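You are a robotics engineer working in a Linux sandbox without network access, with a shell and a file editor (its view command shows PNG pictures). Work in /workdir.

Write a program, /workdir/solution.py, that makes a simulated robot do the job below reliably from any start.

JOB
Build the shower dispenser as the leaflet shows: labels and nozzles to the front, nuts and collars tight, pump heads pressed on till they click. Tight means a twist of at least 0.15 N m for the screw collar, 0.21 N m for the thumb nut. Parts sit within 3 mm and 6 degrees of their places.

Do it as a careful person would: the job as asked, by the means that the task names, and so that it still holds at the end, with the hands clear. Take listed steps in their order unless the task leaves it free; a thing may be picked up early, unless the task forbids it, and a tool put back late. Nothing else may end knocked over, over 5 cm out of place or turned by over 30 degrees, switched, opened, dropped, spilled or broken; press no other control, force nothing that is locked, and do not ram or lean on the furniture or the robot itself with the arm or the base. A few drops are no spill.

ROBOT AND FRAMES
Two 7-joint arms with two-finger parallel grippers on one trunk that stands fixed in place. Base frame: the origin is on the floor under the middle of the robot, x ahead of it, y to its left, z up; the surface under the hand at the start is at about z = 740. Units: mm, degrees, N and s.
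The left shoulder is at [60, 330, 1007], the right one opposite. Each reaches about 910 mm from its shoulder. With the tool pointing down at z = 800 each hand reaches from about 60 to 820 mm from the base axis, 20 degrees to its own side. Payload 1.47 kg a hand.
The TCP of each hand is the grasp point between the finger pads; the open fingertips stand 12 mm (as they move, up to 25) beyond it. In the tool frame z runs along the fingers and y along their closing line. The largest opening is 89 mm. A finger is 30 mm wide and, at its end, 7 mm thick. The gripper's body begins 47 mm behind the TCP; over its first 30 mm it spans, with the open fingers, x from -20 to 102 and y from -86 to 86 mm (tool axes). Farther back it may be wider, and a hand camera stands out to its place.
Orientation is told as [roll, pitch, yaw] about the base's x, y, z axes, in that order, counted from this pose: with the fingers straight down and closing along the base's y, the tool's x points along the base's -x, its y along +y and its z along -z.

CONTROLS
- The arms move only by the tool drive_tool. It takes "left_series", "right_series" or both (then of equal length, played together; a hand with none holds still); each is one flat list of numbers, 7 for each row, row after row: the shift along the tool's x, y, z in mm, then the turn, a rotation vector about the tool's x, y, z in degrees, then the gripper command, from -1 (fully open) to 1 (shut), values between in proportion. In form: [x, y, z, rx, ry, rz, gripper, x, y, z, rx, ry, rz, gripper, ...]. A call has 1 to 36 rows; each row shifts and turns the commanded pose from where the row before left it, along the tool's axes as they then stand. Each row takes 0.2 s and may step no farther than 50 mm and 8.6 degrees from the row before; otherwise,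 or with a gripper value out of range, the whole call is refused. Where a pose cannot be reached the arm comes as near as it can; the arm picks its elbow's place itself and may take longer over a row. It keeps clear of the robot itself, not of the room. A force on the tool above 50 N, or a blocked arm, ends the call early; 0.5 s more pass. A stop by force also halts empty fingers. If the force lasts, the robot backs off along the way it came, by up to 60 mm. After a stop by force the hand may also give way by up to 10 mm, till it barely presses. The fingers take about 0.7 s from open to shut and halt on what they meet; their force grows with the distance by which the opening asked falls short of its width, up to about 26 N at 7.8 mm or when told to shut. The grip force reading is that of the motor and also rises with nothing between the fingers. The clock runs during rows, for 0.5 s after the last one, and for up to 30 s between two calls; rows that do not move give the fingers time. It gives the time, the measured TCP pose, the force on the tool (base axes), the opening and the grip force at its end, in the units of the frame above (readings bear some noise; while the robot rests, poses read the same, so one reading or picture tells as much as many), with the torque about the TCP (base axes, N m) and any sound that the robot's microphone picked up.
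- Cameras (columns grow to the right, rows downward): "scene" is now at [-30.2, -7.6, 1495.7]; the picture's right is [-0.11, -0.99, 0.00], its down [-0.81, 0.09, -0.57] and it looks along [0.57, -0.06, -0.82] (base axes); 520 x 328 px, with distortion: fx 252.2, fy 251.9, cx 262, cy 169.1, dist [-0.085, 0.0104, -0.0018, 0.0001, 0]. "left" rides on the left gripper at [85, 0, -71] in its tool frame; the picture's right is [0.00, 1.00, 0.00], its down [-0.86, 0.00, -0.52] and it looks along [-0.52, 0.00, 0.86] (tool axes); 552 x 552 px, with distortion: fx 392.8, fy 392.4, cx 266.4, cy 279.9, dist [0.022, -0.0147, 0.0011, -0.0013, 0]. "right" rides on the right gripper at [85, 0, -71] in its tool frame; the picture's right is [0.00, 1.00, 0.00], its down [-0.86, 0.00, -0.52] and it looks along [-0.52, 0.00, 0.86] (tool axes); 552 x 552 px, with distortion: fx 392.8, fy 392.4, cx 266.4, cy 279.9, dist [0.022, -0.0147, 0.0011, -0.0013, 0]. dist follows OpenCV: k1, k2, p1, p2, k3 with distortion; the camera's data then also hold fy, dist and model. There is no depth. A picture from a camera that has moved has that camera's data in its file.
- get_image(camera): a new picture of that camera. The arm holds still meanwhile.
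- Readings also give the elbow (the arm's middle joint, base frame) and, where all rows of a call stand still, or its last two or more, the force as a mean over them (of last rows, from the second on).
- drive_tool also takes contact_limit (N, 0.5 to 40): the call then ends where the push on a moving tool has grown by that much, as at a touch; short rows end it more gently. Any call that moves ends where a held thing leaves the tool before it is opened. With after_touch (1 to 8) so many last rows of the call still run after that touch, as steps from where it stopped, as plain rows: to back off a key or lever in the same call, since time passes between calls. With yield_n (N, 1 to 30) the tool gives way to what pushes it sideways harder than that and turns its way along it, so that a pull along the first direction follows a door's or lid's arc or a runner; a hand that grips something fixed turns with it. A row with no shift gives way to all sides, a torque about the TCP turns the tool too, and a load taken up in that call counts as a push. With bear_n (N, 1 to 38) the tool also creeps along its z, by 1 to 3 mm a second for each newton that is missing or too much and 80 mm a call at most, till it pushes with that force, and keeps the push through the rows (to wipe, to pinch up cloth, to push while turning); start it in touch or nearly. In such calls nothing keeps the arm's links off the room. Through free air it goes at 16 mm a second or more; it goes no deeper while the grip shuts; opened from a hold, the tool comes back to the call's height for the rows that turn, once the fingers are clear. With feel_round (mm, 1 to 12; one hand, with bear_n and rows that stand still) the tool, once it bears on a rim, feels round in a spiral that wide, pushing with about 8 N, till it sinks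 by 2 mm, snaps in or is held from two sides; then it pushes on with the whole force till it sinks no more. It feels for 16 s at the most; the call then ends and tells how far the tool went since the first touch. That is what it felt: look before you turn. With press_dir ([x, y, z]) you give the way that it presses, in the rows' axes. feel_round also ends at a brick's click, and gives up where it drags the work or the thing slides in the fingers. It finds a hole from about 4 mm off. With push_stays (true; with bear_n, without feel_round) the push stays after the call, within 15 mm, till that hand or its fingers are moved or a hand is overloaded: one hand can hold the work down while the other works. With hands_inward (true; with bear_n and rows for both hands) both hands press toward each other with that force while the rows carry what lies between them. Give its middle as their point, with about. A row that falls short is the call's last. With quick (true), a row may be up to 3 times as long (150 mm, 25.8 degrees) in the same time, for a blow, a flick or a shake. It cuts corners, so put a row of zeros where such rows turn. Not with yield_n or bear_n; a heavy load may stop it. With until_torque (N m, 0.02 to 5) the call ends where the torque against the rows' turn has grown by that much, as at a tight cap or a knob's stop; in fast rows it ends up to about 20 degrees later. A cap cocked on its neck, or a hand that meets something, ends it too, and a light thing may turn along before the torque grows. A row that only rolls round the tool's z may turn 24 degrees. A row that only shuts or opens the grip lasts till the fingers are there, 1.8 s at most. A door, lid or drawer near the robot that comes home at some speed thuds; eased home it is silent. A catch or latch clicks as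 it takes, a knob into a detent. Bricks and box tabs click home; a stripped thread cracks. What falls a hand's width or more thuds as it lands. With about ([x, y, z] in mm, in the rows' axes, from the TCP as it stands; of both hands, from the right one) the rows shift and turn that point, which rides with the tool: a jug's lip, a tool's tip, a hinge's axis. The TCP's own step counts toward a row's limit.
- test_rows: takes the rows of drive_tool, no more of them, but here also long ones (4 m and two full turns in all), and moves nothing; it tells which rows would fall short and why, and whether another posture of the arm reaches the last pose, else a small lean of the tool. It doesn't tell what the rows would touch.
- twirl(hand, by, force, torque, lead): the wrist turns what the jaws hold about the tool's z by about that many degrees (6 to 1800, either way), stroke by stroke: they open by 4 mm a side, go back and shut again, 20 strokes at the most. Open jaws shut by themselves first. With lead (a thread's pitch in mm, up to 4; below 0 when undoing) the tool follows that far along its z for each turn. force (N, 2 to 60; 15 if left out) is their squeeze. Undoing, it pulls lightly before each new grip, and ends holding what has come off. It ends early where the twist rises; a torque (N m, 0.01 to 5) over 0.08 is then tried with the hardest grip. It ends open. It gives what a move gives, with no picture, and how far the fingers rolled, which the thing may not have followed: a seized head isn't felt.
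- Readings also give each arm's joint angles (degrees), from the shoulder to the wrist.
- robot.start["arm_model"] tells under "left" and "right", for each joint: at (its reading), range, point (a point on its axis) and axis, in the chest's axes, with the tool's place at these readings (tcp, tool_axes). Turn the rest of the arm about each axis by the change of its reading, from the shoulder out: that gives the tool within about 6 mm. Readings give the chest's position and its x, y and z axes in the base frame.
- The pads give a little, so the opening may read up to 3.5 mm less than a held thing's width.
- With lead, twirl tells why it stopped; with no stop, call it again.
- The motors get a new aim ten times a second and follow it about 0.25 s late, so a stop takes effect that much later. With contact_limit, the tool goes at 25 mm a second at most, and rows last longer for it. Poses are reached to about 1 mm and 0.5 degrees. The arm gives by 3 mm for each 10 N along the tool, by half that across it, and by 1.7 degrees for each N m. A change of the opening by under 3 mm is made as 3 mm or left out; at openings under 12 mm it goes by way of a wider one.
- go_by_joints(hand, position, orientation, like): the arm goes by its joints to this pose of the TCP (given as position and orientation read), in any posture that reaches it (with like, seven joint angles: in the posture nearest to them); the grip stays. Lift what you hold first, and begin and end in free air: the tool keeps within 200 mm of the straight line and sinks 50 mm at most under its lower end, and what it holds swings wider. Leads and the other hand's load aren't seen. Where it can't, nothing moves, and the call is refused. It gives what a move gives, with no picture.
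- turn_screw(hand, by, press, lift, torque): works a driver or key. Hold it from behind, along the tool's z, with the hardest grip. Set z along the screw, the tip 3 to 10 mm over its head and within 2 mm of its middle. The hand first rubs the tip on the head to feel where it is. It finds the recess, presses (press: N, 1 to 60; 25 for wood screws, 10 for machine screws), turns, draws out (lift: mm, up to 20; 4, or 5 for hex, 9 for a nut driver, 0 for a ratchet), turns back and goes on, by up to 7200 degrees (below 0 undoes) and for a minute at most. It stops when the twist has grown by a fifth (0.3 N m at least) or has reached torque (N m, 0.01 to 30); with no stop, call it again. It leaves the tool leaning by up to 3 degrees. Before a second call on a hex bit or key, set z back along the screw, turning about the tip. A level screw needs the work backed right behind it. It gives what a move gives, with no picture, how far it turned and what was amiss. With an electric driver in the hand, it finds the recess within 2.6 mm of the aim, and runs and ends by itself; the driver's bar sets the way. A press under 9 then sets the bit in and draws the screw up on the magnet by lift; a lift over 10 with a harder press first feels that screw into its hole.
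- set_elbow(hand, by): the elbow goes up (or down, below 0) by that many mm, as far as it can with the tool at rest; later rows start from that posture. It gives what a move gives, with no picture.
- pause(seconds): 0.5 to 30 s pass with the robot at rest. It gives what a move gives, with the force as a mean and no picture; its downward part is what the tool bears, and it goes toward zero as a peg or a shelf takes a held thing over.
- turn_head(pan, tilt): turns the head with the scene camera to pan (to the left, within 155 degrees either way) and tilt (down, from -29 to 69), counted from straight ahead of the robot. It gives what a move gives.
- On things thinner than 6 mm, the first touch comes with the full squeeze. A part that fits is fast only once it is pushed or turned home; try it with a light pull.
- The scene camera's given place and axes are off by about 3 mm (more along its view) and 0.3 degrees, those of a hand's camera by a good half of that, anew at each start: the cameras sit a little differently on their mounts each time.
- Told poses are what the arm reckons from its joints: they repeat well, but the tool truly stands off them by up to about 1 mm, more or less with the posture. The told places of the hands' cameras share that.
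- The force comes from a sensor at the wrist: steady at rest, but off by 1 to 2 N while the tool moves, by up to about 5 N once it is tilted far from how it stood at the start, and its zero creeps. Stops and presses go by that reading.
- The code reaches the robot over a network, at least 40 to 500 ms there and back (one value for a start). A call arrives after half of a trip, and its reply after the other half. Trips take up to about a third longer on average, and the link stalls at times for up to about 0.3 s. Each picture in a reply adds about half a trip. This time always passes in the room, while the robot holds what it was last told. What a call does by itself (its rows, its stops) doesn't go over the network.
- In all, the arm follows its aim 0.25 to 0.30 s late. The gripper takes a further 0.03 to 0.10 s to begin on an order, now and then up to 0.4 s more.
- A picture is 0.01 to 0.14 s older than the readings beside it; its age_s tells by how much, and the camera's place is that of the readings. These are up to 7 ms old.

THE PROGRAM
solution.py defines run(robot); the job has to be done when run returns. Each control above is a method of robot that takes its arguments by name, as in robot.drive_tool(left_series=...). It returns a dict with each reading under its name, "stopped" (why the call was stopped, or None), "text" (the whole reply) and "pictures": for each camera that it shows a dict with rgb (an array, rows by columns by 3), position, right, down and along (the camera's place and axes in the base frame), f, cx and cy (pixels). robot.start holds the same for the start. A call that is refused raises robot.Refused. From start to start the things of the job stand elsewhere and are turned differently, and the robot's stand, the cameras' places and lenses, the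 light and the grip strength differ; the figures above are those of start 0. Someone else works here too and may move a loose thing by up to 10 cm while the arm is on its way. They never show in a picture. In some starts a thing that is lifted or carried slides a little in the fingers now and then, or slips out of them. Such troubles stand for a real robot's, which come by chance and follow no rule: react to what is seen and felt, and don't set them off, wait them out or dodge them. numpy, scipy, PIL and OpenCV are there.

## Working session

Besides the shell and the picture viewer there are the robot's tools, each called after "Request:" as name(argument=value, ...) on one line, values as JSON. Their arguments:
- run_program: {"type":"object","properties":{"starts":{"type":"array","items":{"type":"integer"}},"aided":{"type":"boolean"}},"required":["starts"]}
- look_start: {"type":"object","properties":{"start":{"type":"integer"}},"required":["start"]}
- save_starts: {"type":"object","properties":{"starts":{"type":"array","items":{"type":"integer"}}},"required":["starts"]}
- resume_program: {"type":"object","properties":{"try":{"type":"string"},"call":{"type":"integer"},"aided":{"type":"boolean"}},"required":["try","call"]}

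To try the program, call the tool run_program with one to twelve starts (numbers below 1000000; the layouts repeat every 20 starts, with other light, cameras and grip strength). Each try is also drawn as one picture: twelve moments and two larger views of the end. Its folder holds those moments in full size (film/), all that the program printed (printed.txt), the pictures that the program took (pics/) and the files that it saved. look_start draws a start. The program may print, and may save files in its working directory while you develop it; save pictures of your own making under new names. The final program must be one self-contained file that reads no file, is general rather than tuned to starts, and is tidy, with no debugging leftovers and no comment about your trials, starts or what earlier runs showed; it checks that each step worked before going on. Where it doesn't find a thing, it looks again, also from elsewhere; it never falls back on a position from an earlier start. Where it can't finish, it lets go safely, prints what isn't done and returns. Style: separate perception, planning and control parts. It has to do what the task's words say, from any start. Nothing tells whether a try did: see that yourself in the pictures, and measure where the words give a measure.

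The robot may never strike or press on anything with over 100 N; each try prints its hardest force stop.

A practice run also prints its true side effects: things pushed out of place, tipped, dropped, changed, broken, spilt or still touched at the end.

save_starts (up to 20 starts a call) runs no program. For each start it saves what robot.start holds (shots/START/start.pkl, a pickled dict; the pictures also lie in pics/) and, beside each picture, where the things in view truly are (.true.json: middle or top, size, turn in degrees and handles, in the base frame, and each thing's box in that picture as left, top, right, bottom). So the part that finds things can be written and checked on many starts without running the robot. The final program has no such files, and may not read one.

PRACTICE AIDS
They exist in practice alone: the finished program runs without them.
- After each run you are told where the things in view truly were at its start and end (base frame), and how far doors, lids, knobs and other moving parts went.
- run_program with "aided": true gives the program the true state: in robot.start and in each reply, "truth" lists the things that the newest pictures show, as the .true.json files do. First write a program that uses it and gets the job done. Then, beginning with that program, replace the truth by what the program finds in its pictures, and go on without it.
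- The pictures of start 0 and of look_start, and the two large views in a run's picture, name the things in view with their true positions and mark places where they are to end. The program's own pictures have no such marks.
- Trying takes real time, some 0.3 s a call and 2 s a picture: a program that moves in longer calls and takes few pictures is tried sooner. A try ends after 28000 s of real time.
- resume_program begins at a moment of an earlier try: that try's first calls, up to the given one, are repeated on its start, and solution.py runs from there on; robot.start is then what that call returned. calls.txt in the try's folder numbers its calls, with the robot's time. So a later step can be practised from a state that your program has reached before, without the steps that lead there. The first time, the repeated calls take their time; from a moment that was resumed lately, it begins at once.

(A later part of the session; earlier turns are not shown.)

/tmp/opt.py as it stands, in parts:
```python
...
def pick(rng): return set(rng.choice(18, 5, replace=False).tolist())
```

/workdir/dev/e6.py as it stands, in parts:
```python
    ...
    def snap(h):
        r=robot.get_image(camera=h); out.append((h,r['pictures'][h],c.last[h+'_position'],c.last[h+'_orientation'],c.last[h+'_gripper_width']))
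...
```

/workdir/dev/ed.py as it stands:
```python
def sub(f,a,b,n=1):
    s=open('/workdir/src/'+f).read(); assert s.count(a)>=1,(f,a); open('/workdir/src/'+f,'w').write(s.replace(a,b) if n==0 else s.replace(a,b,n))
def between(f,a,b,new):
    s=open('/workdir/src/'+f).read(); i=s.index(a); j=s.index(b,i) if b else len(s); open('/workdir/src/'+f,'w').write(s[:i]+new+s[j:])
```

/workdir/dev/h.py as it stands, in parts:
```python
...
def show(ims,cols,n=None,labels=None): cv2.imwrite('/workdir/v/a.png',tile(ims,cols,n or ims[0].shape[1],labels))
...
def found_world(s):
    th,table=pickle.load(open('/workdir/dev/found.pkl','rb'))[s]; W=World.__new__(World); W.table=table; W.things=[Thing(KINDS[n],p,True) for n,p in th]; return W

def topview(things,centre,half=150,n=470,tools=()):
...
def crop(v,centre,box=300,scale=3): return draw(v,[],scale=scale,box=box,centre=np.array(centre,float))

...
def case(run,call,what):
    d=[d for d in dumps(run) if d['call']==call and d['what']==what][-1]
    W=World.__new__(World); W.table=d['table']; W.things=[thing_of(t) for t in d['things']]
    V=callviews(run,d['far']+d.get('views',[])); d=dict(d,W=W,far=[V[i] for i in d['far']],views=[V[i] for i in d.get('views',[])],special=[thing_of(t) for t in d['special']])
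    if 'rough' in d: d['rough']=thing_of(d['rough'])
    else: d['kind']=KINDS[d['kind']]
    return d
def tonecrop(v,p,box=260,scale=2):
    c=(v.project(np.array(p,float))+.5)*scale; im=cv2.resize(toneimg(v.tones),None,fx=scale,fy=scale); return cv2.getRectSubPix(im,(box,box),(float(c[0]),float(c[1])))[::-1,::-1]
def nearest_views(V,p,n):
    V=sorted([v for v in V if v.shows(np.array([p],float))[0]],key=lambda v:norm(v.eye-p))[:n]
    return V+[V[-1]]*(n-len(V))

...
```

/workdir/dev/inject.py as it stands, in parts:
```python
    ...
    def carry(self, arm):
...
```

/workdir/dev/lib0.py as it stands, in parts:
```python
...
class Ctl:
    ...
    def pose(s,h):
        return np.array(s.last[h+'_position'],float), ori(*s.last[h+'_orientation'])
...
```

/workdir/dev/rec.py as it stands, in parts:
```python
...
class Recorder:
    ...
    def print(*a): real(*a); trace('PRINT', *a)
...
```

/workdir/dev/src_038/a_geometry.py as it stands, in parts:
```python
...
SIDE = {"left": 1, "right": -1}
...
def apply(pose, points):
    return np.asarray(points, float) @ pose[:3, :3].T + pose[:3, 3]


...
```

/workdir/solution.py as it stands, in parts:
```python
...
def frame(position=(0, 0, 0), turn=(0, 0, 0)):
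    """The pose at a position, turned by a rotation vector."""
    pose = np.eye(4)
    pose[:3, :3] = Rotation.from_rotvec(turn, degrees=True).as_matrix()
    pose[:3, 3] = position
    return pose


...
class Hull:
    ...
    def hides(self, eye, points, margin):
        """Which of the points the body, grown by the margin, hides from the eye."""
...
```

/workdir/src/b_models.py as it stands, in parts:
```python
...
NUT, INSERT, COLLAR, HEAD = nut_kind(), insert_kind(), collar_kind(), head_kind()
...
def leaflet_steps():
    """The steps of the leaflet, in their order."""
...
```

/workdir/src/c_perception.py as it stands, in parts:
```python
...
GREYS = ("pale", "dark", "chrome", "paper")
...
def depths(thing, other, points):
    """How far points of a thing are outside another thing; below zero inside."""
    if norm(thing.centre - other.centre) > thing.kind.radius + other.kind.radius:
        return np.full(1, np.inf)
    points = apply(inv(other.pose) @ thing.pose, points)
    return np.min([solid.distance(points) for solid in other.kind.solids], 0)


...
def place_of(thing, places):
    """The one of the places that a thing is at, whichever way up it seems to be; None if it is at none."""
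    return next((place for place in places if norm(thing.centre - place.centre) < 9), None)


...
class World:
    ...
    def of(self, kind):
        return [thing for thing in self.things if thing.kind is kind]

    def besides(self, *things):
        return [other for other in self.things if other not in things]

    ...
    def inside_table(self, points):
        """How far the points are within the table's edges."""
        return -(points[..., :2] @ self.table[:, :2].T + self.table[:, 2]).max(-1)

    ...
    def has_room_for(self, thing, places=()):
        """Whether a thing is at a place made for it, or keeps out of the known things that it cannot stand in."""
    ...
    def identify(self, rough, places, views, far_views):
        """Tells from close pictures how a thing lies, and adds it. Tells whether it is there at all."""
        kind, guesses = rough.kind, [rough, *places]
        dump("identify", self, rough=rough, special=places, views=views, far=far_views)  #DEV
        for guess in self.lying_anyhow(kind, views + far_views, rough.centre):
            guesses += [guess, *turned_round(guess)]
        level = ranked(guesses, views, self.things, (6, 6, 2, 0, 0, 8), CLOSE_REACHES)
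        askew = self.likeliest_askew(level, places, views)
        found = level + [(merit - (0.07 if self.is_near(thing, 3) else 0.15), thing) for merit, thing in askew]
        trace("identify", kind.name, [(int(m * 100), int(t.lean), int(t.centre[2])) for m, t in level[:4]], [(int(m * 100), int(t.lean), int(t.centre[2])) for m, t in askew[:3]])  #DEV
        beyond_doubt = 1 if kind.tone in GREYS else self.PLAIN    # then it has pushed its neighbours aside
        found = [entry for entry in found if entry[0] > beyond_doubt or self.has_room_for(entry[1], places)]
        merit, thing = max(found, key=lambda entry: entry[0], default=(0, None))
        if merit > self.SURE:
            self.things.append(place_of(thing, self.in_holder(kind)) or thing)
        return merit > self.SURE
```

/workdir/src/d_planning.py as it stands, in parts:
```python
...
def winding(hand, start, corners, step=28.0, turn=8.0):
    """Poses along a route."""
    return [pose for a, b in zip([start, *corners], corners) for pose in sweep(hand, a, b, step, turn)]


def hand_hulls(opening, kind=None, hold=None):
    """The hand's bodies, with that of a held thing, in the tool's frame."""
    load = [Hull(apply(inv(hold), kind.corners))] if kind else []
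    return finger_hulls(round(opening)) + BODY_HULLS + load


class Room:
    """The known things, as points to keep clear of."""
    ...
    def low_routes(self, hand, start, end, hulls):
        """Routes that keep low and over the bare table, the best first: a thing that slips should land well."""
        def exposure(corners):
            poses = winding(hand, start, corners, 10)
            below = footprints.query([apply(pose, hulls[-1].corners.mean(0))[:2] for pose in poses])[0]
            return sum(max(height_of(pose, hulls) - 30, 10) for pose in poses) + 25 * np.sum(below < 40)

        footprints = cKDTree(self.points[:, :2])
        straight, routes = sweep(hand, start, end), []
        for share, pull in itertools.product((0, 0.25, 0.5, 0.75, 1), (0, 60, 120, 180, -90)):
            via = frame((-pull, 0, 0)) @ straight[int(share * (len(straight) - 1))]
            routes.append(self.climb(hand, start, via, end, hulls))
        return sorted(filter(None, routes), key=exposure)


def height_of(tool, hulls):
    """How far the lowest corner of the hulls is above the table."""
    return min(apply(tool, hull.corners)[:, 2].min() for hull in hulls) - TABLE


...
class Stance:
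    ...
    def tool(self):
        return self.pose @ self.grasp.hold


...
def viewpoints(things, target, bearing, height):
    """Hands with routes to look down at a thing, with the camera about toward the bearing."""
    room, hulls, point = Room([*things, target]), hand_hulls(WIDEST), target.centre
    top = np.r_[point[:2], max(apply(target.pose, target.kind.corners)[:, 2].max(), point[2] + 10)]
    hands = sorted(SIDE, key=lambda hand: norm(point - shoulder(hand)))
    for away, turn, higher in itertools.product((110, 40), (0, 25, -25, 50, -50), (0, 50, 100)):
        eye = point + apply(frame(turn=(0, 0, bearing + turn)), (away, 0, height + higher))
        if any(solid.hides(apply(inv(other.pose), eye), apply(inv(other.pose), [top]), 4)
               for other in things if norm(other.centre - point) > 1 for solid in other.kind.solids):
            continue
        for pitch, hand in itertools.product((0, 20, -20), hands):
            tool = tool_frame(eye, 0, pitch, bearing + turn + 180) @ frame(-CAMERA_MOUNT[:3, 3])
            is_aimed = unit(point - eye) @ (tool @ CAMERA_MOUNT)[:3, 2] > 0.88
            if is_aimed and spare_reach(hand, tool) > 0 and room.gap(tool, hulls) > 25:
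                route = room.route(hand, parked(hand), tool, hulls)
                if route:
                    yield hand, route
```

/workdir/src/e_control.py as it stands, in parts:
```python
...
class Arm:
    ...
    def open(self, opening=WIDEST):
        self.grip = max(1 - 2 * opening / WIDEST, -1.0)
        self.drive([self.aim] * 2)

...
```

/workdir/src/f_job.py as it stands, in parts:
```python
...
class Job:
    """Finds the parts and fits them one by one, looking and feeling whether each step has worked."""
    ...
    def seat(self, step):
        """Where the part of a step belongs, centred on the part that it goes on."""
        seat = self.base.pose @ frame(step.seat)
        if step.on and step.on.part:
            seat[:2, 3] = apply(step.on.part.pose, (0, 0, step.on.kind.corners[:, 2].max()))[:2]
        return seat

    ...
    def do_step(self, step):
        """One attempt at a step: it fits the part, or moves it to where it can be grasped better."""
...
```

```bash
cd /workdir; cat dev/t3.py; cat > /tmp/e.py <<'E'
exec(open('dev/ed.py').read())
sub('d_planning.py','''            return sum(max(height_of(pose, hulls) - 30, 10) for pose in poses) + 25 * np.sum(below < 40)
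''','''            falls = np.array([max(height_of(pose, hulls) - 30, 10) for pose in poses])
            return falls @ np.interp(below, (15, 70), (5, 1))
''')
sub('d_planning.py','(0, 60, 120, 180, -90))','(0, 60, 120, 190, 260, -90))')
E
cp src/d_planning.py /tmp/d_old.py; python3 /tmp/e.py
```

```text
exec(open('/workdir/dev/h.py').read())
print({k.name:len(k.grasps) for k in KINDS.values()})
class FakeArm:
    def can_follow(s,r): return True
def one(s):
    cv2.setNumThreads(1)
    W=found_world(s); out=f'{s:2d} '; t0=time.time()
    job=Job.__new__(Job); job.steps=leaflet_steps(); job.world=W; job.tried=collections.Counter(); job.arms={h:FakeArm() for h in SIDE}
    job.in_doubt=job.room_made=False; log=[]
    def relay(plan,step):
        log.append(f'[R {plan.thing.kind.name[-6:]} {plan.cost:.0f}]'); plan.thing.pose=plan.place.pose
    def fit_part(plan,step):
        tilt=np.degrees(np.arcsin(plan.pick.tool[2,0]))
        log.append(f'{plan.pick.hand[0]}{plan.cost:.0f}'+(f'/{tilt:.0f}' if abs(tilt)>1 else ''))
        plan.thing.pose=job.seat(step); step.part=plan.thing
    job.relay,job.fit_part=relay,fit_part
    job.survey=lambda step: log.append('SURVEY')
    for st in job.steps:
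        for _ in range(4):
            if st.part: break
            try: job.do_step(st)
            except Trouble as e: log.append(f'!!{e}'); break
        if not st.part: break
    return out+' '.join(log)+f' {time.time()-t0:.0f}s'
from multiprocessing import Pool
for r in Pool(2).imap(one,eval(sys.argv[1]) if len(sys.argv)>1 else range(20)): print(r,flush=True)
```

```bash
cd /workdir; cat > dev/t4.py <<'E'
exec(open('/workdir/dev/h.py').read())
class FakeArm:
    def can_follow(s,r): return True
def one(s):
    cv2.setNumThreads(1)
    W=found_world(s); t0=time.time()
    job=Job.__new__(Job); job.steps=leaflet_steps(); job.world=W; job.tried=collections.Counter(); job.arms={h:FakeArm() for h in SIDE}
    job.in_doubt=job.room_made=False; job.searches=0; paths=[]; snap=[]
    def relay(plan,step): plan.thing.pose=plan.place.pose
    def fit_part(plan,step):
        hulls=hand_hulls(plan.pick.grasp.width,plan.thing.kind,plan.pick.grasp.hold); t=time.time()
        R=Room(W.besides(plan.thing)).low_routes(plan.pick.hand,plan.pick.tool,plan.carry[-1],hulls)
        r=(R or [plan.carry])[0]
        paths.append((step.kind.name,np.array([plan.pick.tool[:3,3]]+[p[:3,3] for p in r]),time.time()-t,len(R)))
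        if step.kind is INSERT and not snap: snap.append(topview(W.things,(500,-50),480,560))
        plan.thing.pose=job.seat(step); step.part=plan.thing
    job.relay,job.fit_part=relay,fit_part
    for st in job.steps:
        for _ in range(4):
            if not st.part: job.do_step(st)
    im=snap[0]; k=280/480
    for n,p,t,c in paths:
        col=(0,0,255) if 'insert' in n else (0,140,0) if 'collar' in n else (255,0,0) if 'head' in n else (200,0,200) if 'nut' in n else (120,120,120)
        cv2.polylines(im,[np.int32(np.c_[280-(p[:,1]+50)*k,280-(p[:,0]-500)*k])],False,col,1,cv2.LINE_AA)
    print(s,'time',[round(p[2],1) for p in paths],'n',[p[3] for p in paths],flush=True)
    return im
from multiprocessing import Pool
show(Pool(2).map(one,eval(sys.argv[1])),3)
E
OMP_NUM_THREADS=1 python3 dev/t4.py "[18,16,5,14,3,9]"
```

```text
18 time [1.5, 1.8, 1.8, 1.6, 1.5, 1.8, 1.7, 1.6, 1.6, 2.6, 2.3, 2.4, 2.4, 2.0, 2.0, 1.6, 1.6, 2.0] n [28, 29, 29, 30, 29, 30, 25, 25, 25, 30, 26, 27, 30, 29, 30, 30, 30, 30]
16 time [1.6, 1.3, 1.7, 1.5, 2.1, 1.9, 1.6, 1.5, 1.6, 2.3, 2.8, 2.7, 2.9, 2.0, 1.9, 1.1, 1.8, 2.0] n [28, 14, 27, 30, 28, 30, 25, 26, 20, 28, 27, 26, 27, 30, 30, 30, 30, 30]
5 time [1.8, 2.2, 1.9, 1.6, 1.9, 1.7, 1.7, 1.8, 1.3, 2.6, 2.1, 1.9, 2.4, 2.1, 2.3, 2.1, 2.1, 2.3] n [30, 28, 30, 30, 30, 30, 25, 28, 29, 30, 28, 25, 30, 29, 27, 30, 30, 30]
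14 time [1.0, 1.4, 2.1, 1.5, 1.5, 1.2, 1.2, 1.2, 0.7, 2.1, 2.5, 1.8, 2.4, 1.9, 2.4, 1.1, 1.3, 1.6] n [19, 7, 29, 28, 29, 29, 16, 13, 3, 25, 27, 29, 28, 28, 28, 29, 27, 28]
3 time [1.2, 1.6, 1.3, 1.4, 1.5, 1.5, 1.7, 1.5, 1.5, 2.3, 1.7, 1.9, 2.0, 1.7, 1.6, 1.4, 1.6, 1.9] n [28, 27, 30, 28, 30, 30, 30, 30, 30, 30, 25, 27, 30, 29, 21, 30, 30, 30]
9 time [1.3, 1.5, 2.0, 1.4, 1.8, 1.2, 1.4, 1.6, 1.5, 2.0, 2.1, 1.7, 2.2, 2.1, 1.6, 1.5, 1.7, 2.0] n [28, 28, 29, 30, 29, 29, 27, 30, 30, 27, 25, 20, 30, 30, 30, 30, 30, 30]
```

View /workdir/v/a.png

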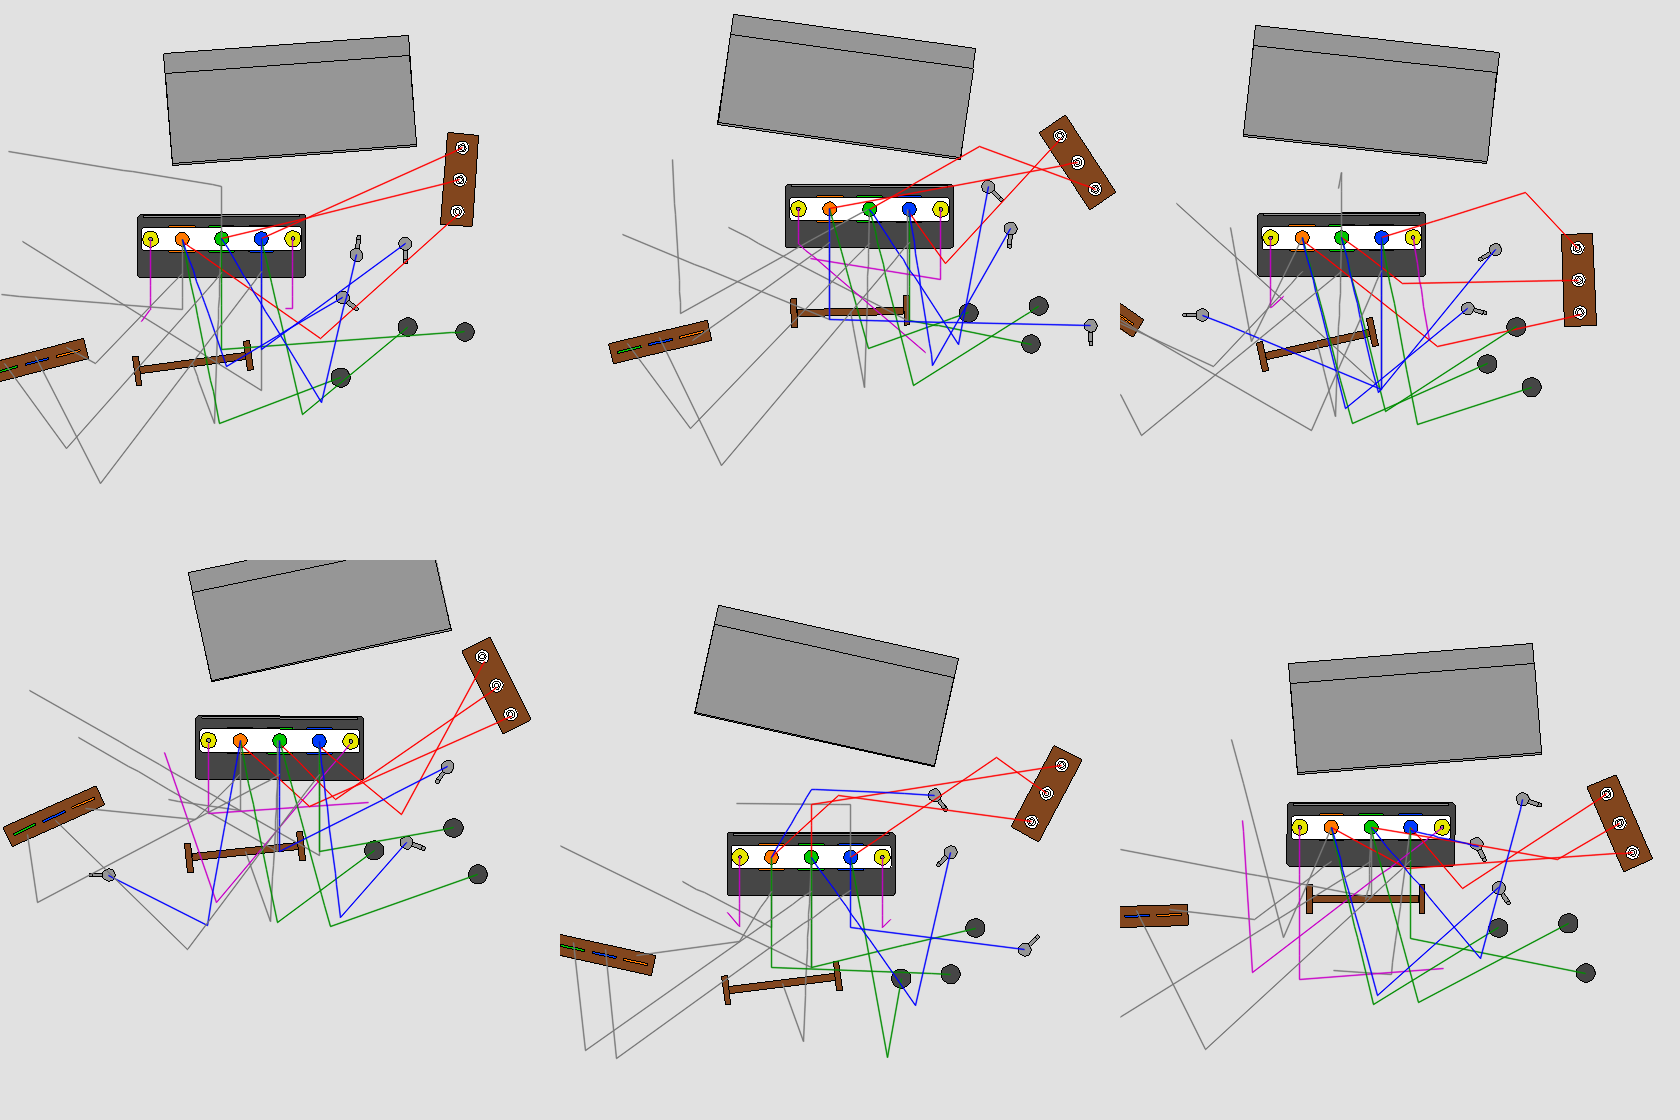

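```bash
cd /workdir; cp /tmp/d_old.py src/d_planning.py; cat > /tmp/e.py <<'E'
exec(open('dev/ed.py').read())
between('d_planning.py','    def low_routes(','        straight, routes = sweep','''    def low_routes(self, hand, start, end, hulls):
        """Routes, the best first, that keep low and over the bare table, and pass in front of the tall things."""
        def exposure(corners):
            poses = winding(hand, start, corners, 10)
            track = np.array([apply(pose, hulls[-1].corners.mean(0))[:2] for pose in poses])
            heights = np.array([max(height_of(pose, hulls) - 30, 10) for pose in poses])
            over_nooks = np.interp(nooks.query(track)[0], (20, 50), (8, 1))
            return heights @ over_nooks + 25 * np.sum(footprints.query(track)[0] < 40)

        footprints, nooks = cKDTree(self.points[:, :2]), cKDTree(self.tall[:, :2] + (30, 0))
''')
E
python3 /tmp/e.py; OMP_NUM_THREADS=1 python3 dev/t4.py "[18,16,5,14,3,9]" >/dev/null
```

```text
(no output)
```

View /workdir/v/a.png

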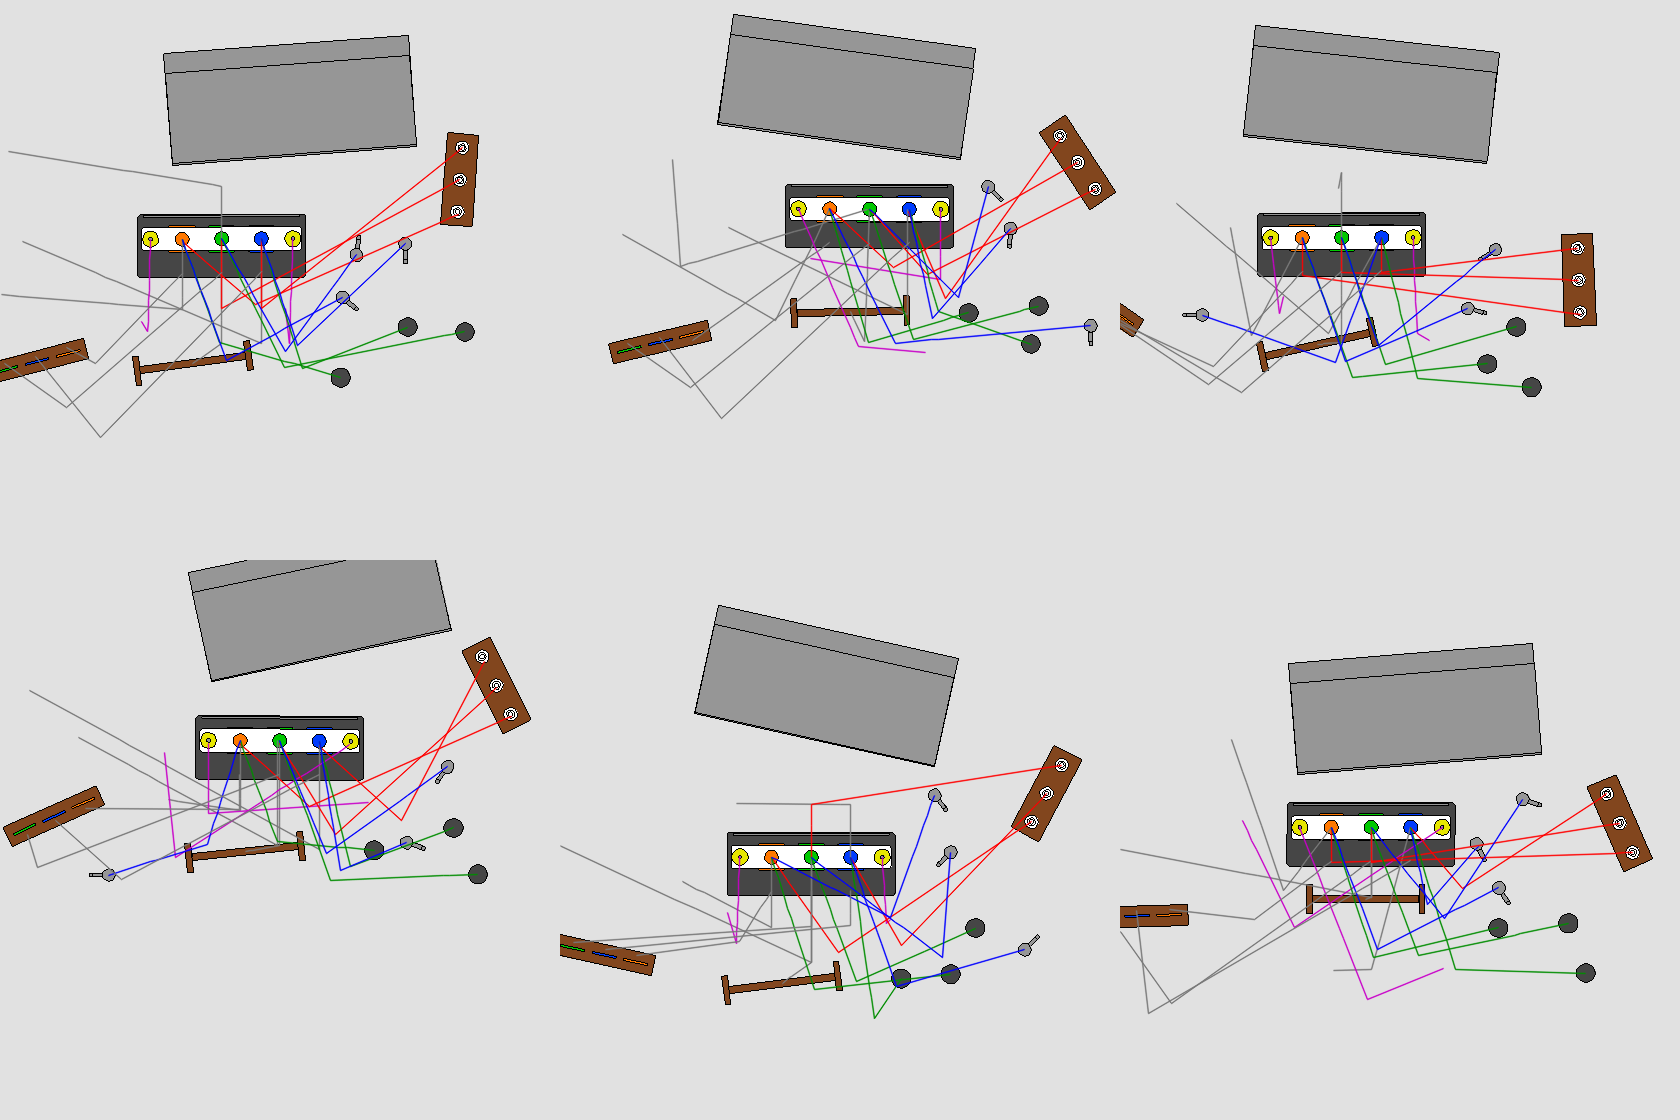

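```bash
cd /workdir; cat > /tmp/e.py <<'E'
exec(open('dev/ed.py').read())
sub('d_planning.py','''            over_nooks = np.interp(nooks.query(track)[0], (20, 50), (8, 1))
            return heights @ over_nooks + 25 * np.sum(footprints.query(track)[0] < 40)
''','''            over_nooks = np.interp(nooks.query(track)[0], (20, 50), (8, 1))
            near_robot = np.interp(track[:, 0], (200, 300), (6, 0))
            return heights @ (over_nooks + near_robot) + 25 * np.sum(footprints.query(track)[0] < 40)
''')
sub('c_perception.py','''        beyond_doubt = 1 if kind.tone in GREYS else self.PLAIN    # then it has pushed its neighbours aside
        found = [entry for entry in found if entry[0] > beyond_doubt or self.has_room_for(entry[1], places)]
''','''        found = [(merit, thing) for merit, thing in found if not place_of(thing, self.of(kind))
                 and (merit > self.PLAIN or self.has_room_for(thing, places))]
''')
E
python3 /tmp/e.py; cat > /tmp/a.py <<'E'
exec(open('dev/h.py').read())
VERBOSE=True
for c in (1759,1785,2029):
    d=case('039_start18',c,'identify'); W=d['W']; ok=W.identify(d['rough'],d['special'],d['views'],d['far']); t=W.things[-1]; print(ok,t.centre,t.pose[:3,2])
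    if ok: print([(o.kind.name,(depths(t,o,INSERT.flesh)<0).sum()) for o in W.things[:-1] if (depths(t,o,INSERT.flesh)<0).sum()])
for c in (1037,1061,1077):
    d=case('039_start3',c,'identify'); W=d['W']; ok=W.identify(d['rough'],d['special'],d['views'],d['far']); t=W.things[-1]; print(ok,t.centre,t.pose[:3,2])
d=case('039_start3',1011,'seek'); p=np.array((165,341,746.))
N=nearest_views(d['far']+case('039_start3',1147,'seek')['far'],p,3)
show([crop(v,p,400,1.5) for v in N]+[tonecrop(v,p,400,1.5) for v in N],3); print([v.eye for v in N], d['W'].inside_table(p))
E
OMP_NUM_THREADS=1 python3 /tmp/a.py
```

```text
identify pump insert [(19, 84, 770), (16, 84, 770), (13, 84, 770), (12, 84, 764)] [(46, 78, 766), (45, 78, 766), (45, 78, 766)]
True [587.61 -93.51 766.94] [0.23 0.95 0.2 ]
[]
identify pump insert [(28, 84, 764), (13, 84, 748), (11, 84, 860), (11, 78, 766)] [(54, 80, 765), (33, 95, 758), (30, 95, 757)]
False [571.6   49.83 838.5 ] [0. 0. 1.]
identify pump insert [(19, 84, 756), (5, 84, 748), (5, 84, 748), (5, 84, 748)] [(65, 78, 763), (33, 78, 763), (31, 78, 763)]
False [571.6   49.83 838.5 ] [0. 0. 1.]
identify screw collar [(1, 89, 756)] [(1, 84, 756)]
False [472.36 -68.18 838.5 ] [0. 0. 1.]
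identify screw collar [(5, 89, 778), (4, 180, 748), (4, 180, 748), (4, 180, 748)] [(18, 157, 753), (17, 154, 753), (17, 154, 753)]
False [472.36 -68.18 838.5 ] [0. 0. 1.]
identify screw collar [(14, 89, 756), (10, 89, 756), (10, 89, 756), (2, 0, 770)] [(24, 99, 757), (23, 76, 757), (22, 74, 757)]
False [472.36 -68.18 838.5 ] [0. 0. 1.]
[array([ 247.52,  163.04, 1149.97]), array([ 536.65,  357.39, 1149.66]), array([ 536.67,  137.39, 1149.11])] -26.45023897729162
```

View /workdir/v/a.png

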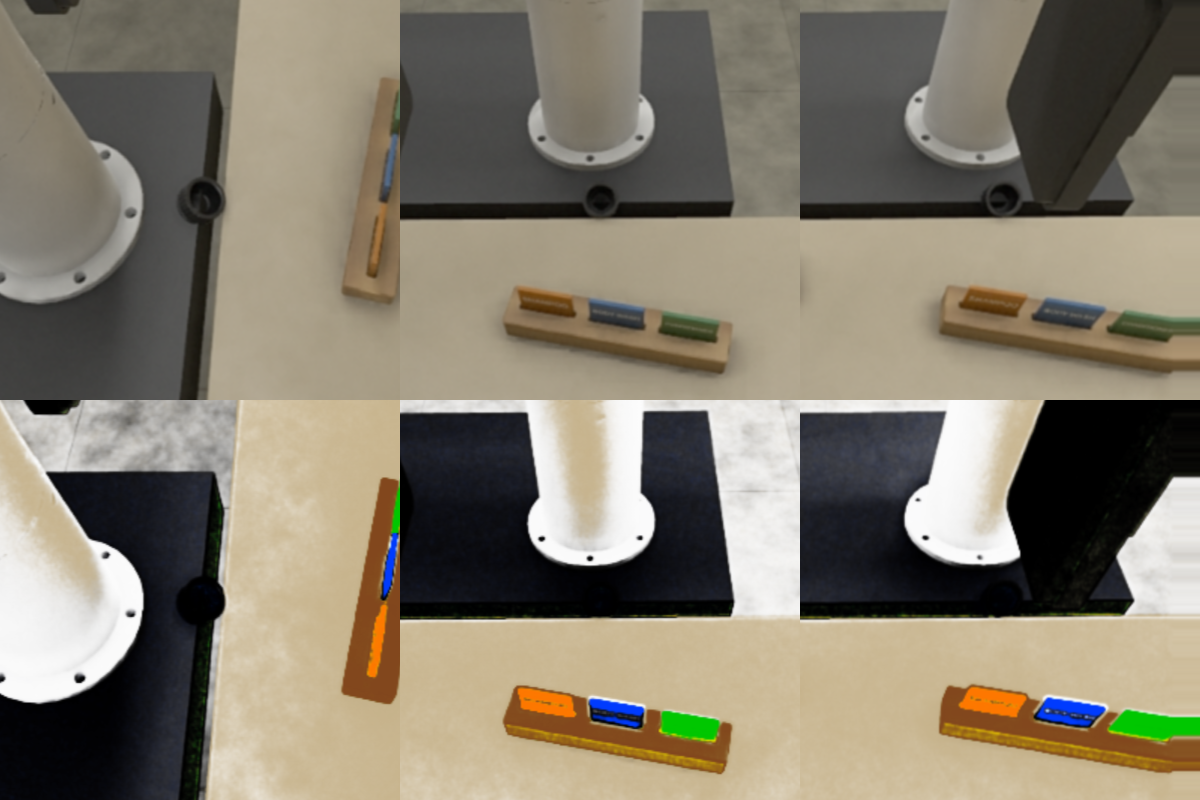

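```bash
cd /workdir; cat > /tmp/e.py <<'E'
exec(open('dev/ed.py').read())
sub('d_planning.py','''    """Hands with routes to look down at a thing, with the camera about toward the bearing."""''','''    """Hands with routes to look down at a thing, with the camera about toward the bearing; clear views first."""''')
sub('d_planning.py','''    for away, turn, higher in itertools.product((110, 40), (0, 25, -25, 50, -50), (0, 50, 100)):
        eye = point + apply(frame(turn=(0, 0, bearing + turn)), (away, 0, height + higher))
        if any(solid.hides(apply(inv(other.pose), eye), apply(inv(other.pose), [top]), 4)
               for other in things if norm(other.centre - point) > 1 for solid in other.kind.solids):
            continue
''','''    for choosy, away, turn, higher in itertools.product((True, False), (110, 40), (0, 25, -25, 50, -50), (0, 50, 100)):
        eye = point + apply(frame(turn=(0, 0, bearing + turn)), (away, 0, height + higher))
        if choosy and any(solid.hides(apply(inv(other.pose), eye), apply(inv(other.pose), [top]), 4)
                          for other in things if norm(other.centre - point) > 1 for solid in other.kind.solids):
            continue
''')
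E
python3 /tmp/e.py; dev/build.sh final; awk 'length>120{print FNR": "$0}' solution.py; python3 -m pyflakes solution.py 2>&1 | head; dev/build.sh; cp -r src dev/src_040
```

```text
2164 solution.py
python3.13: No module named pyflakes
2236 solution.py
```

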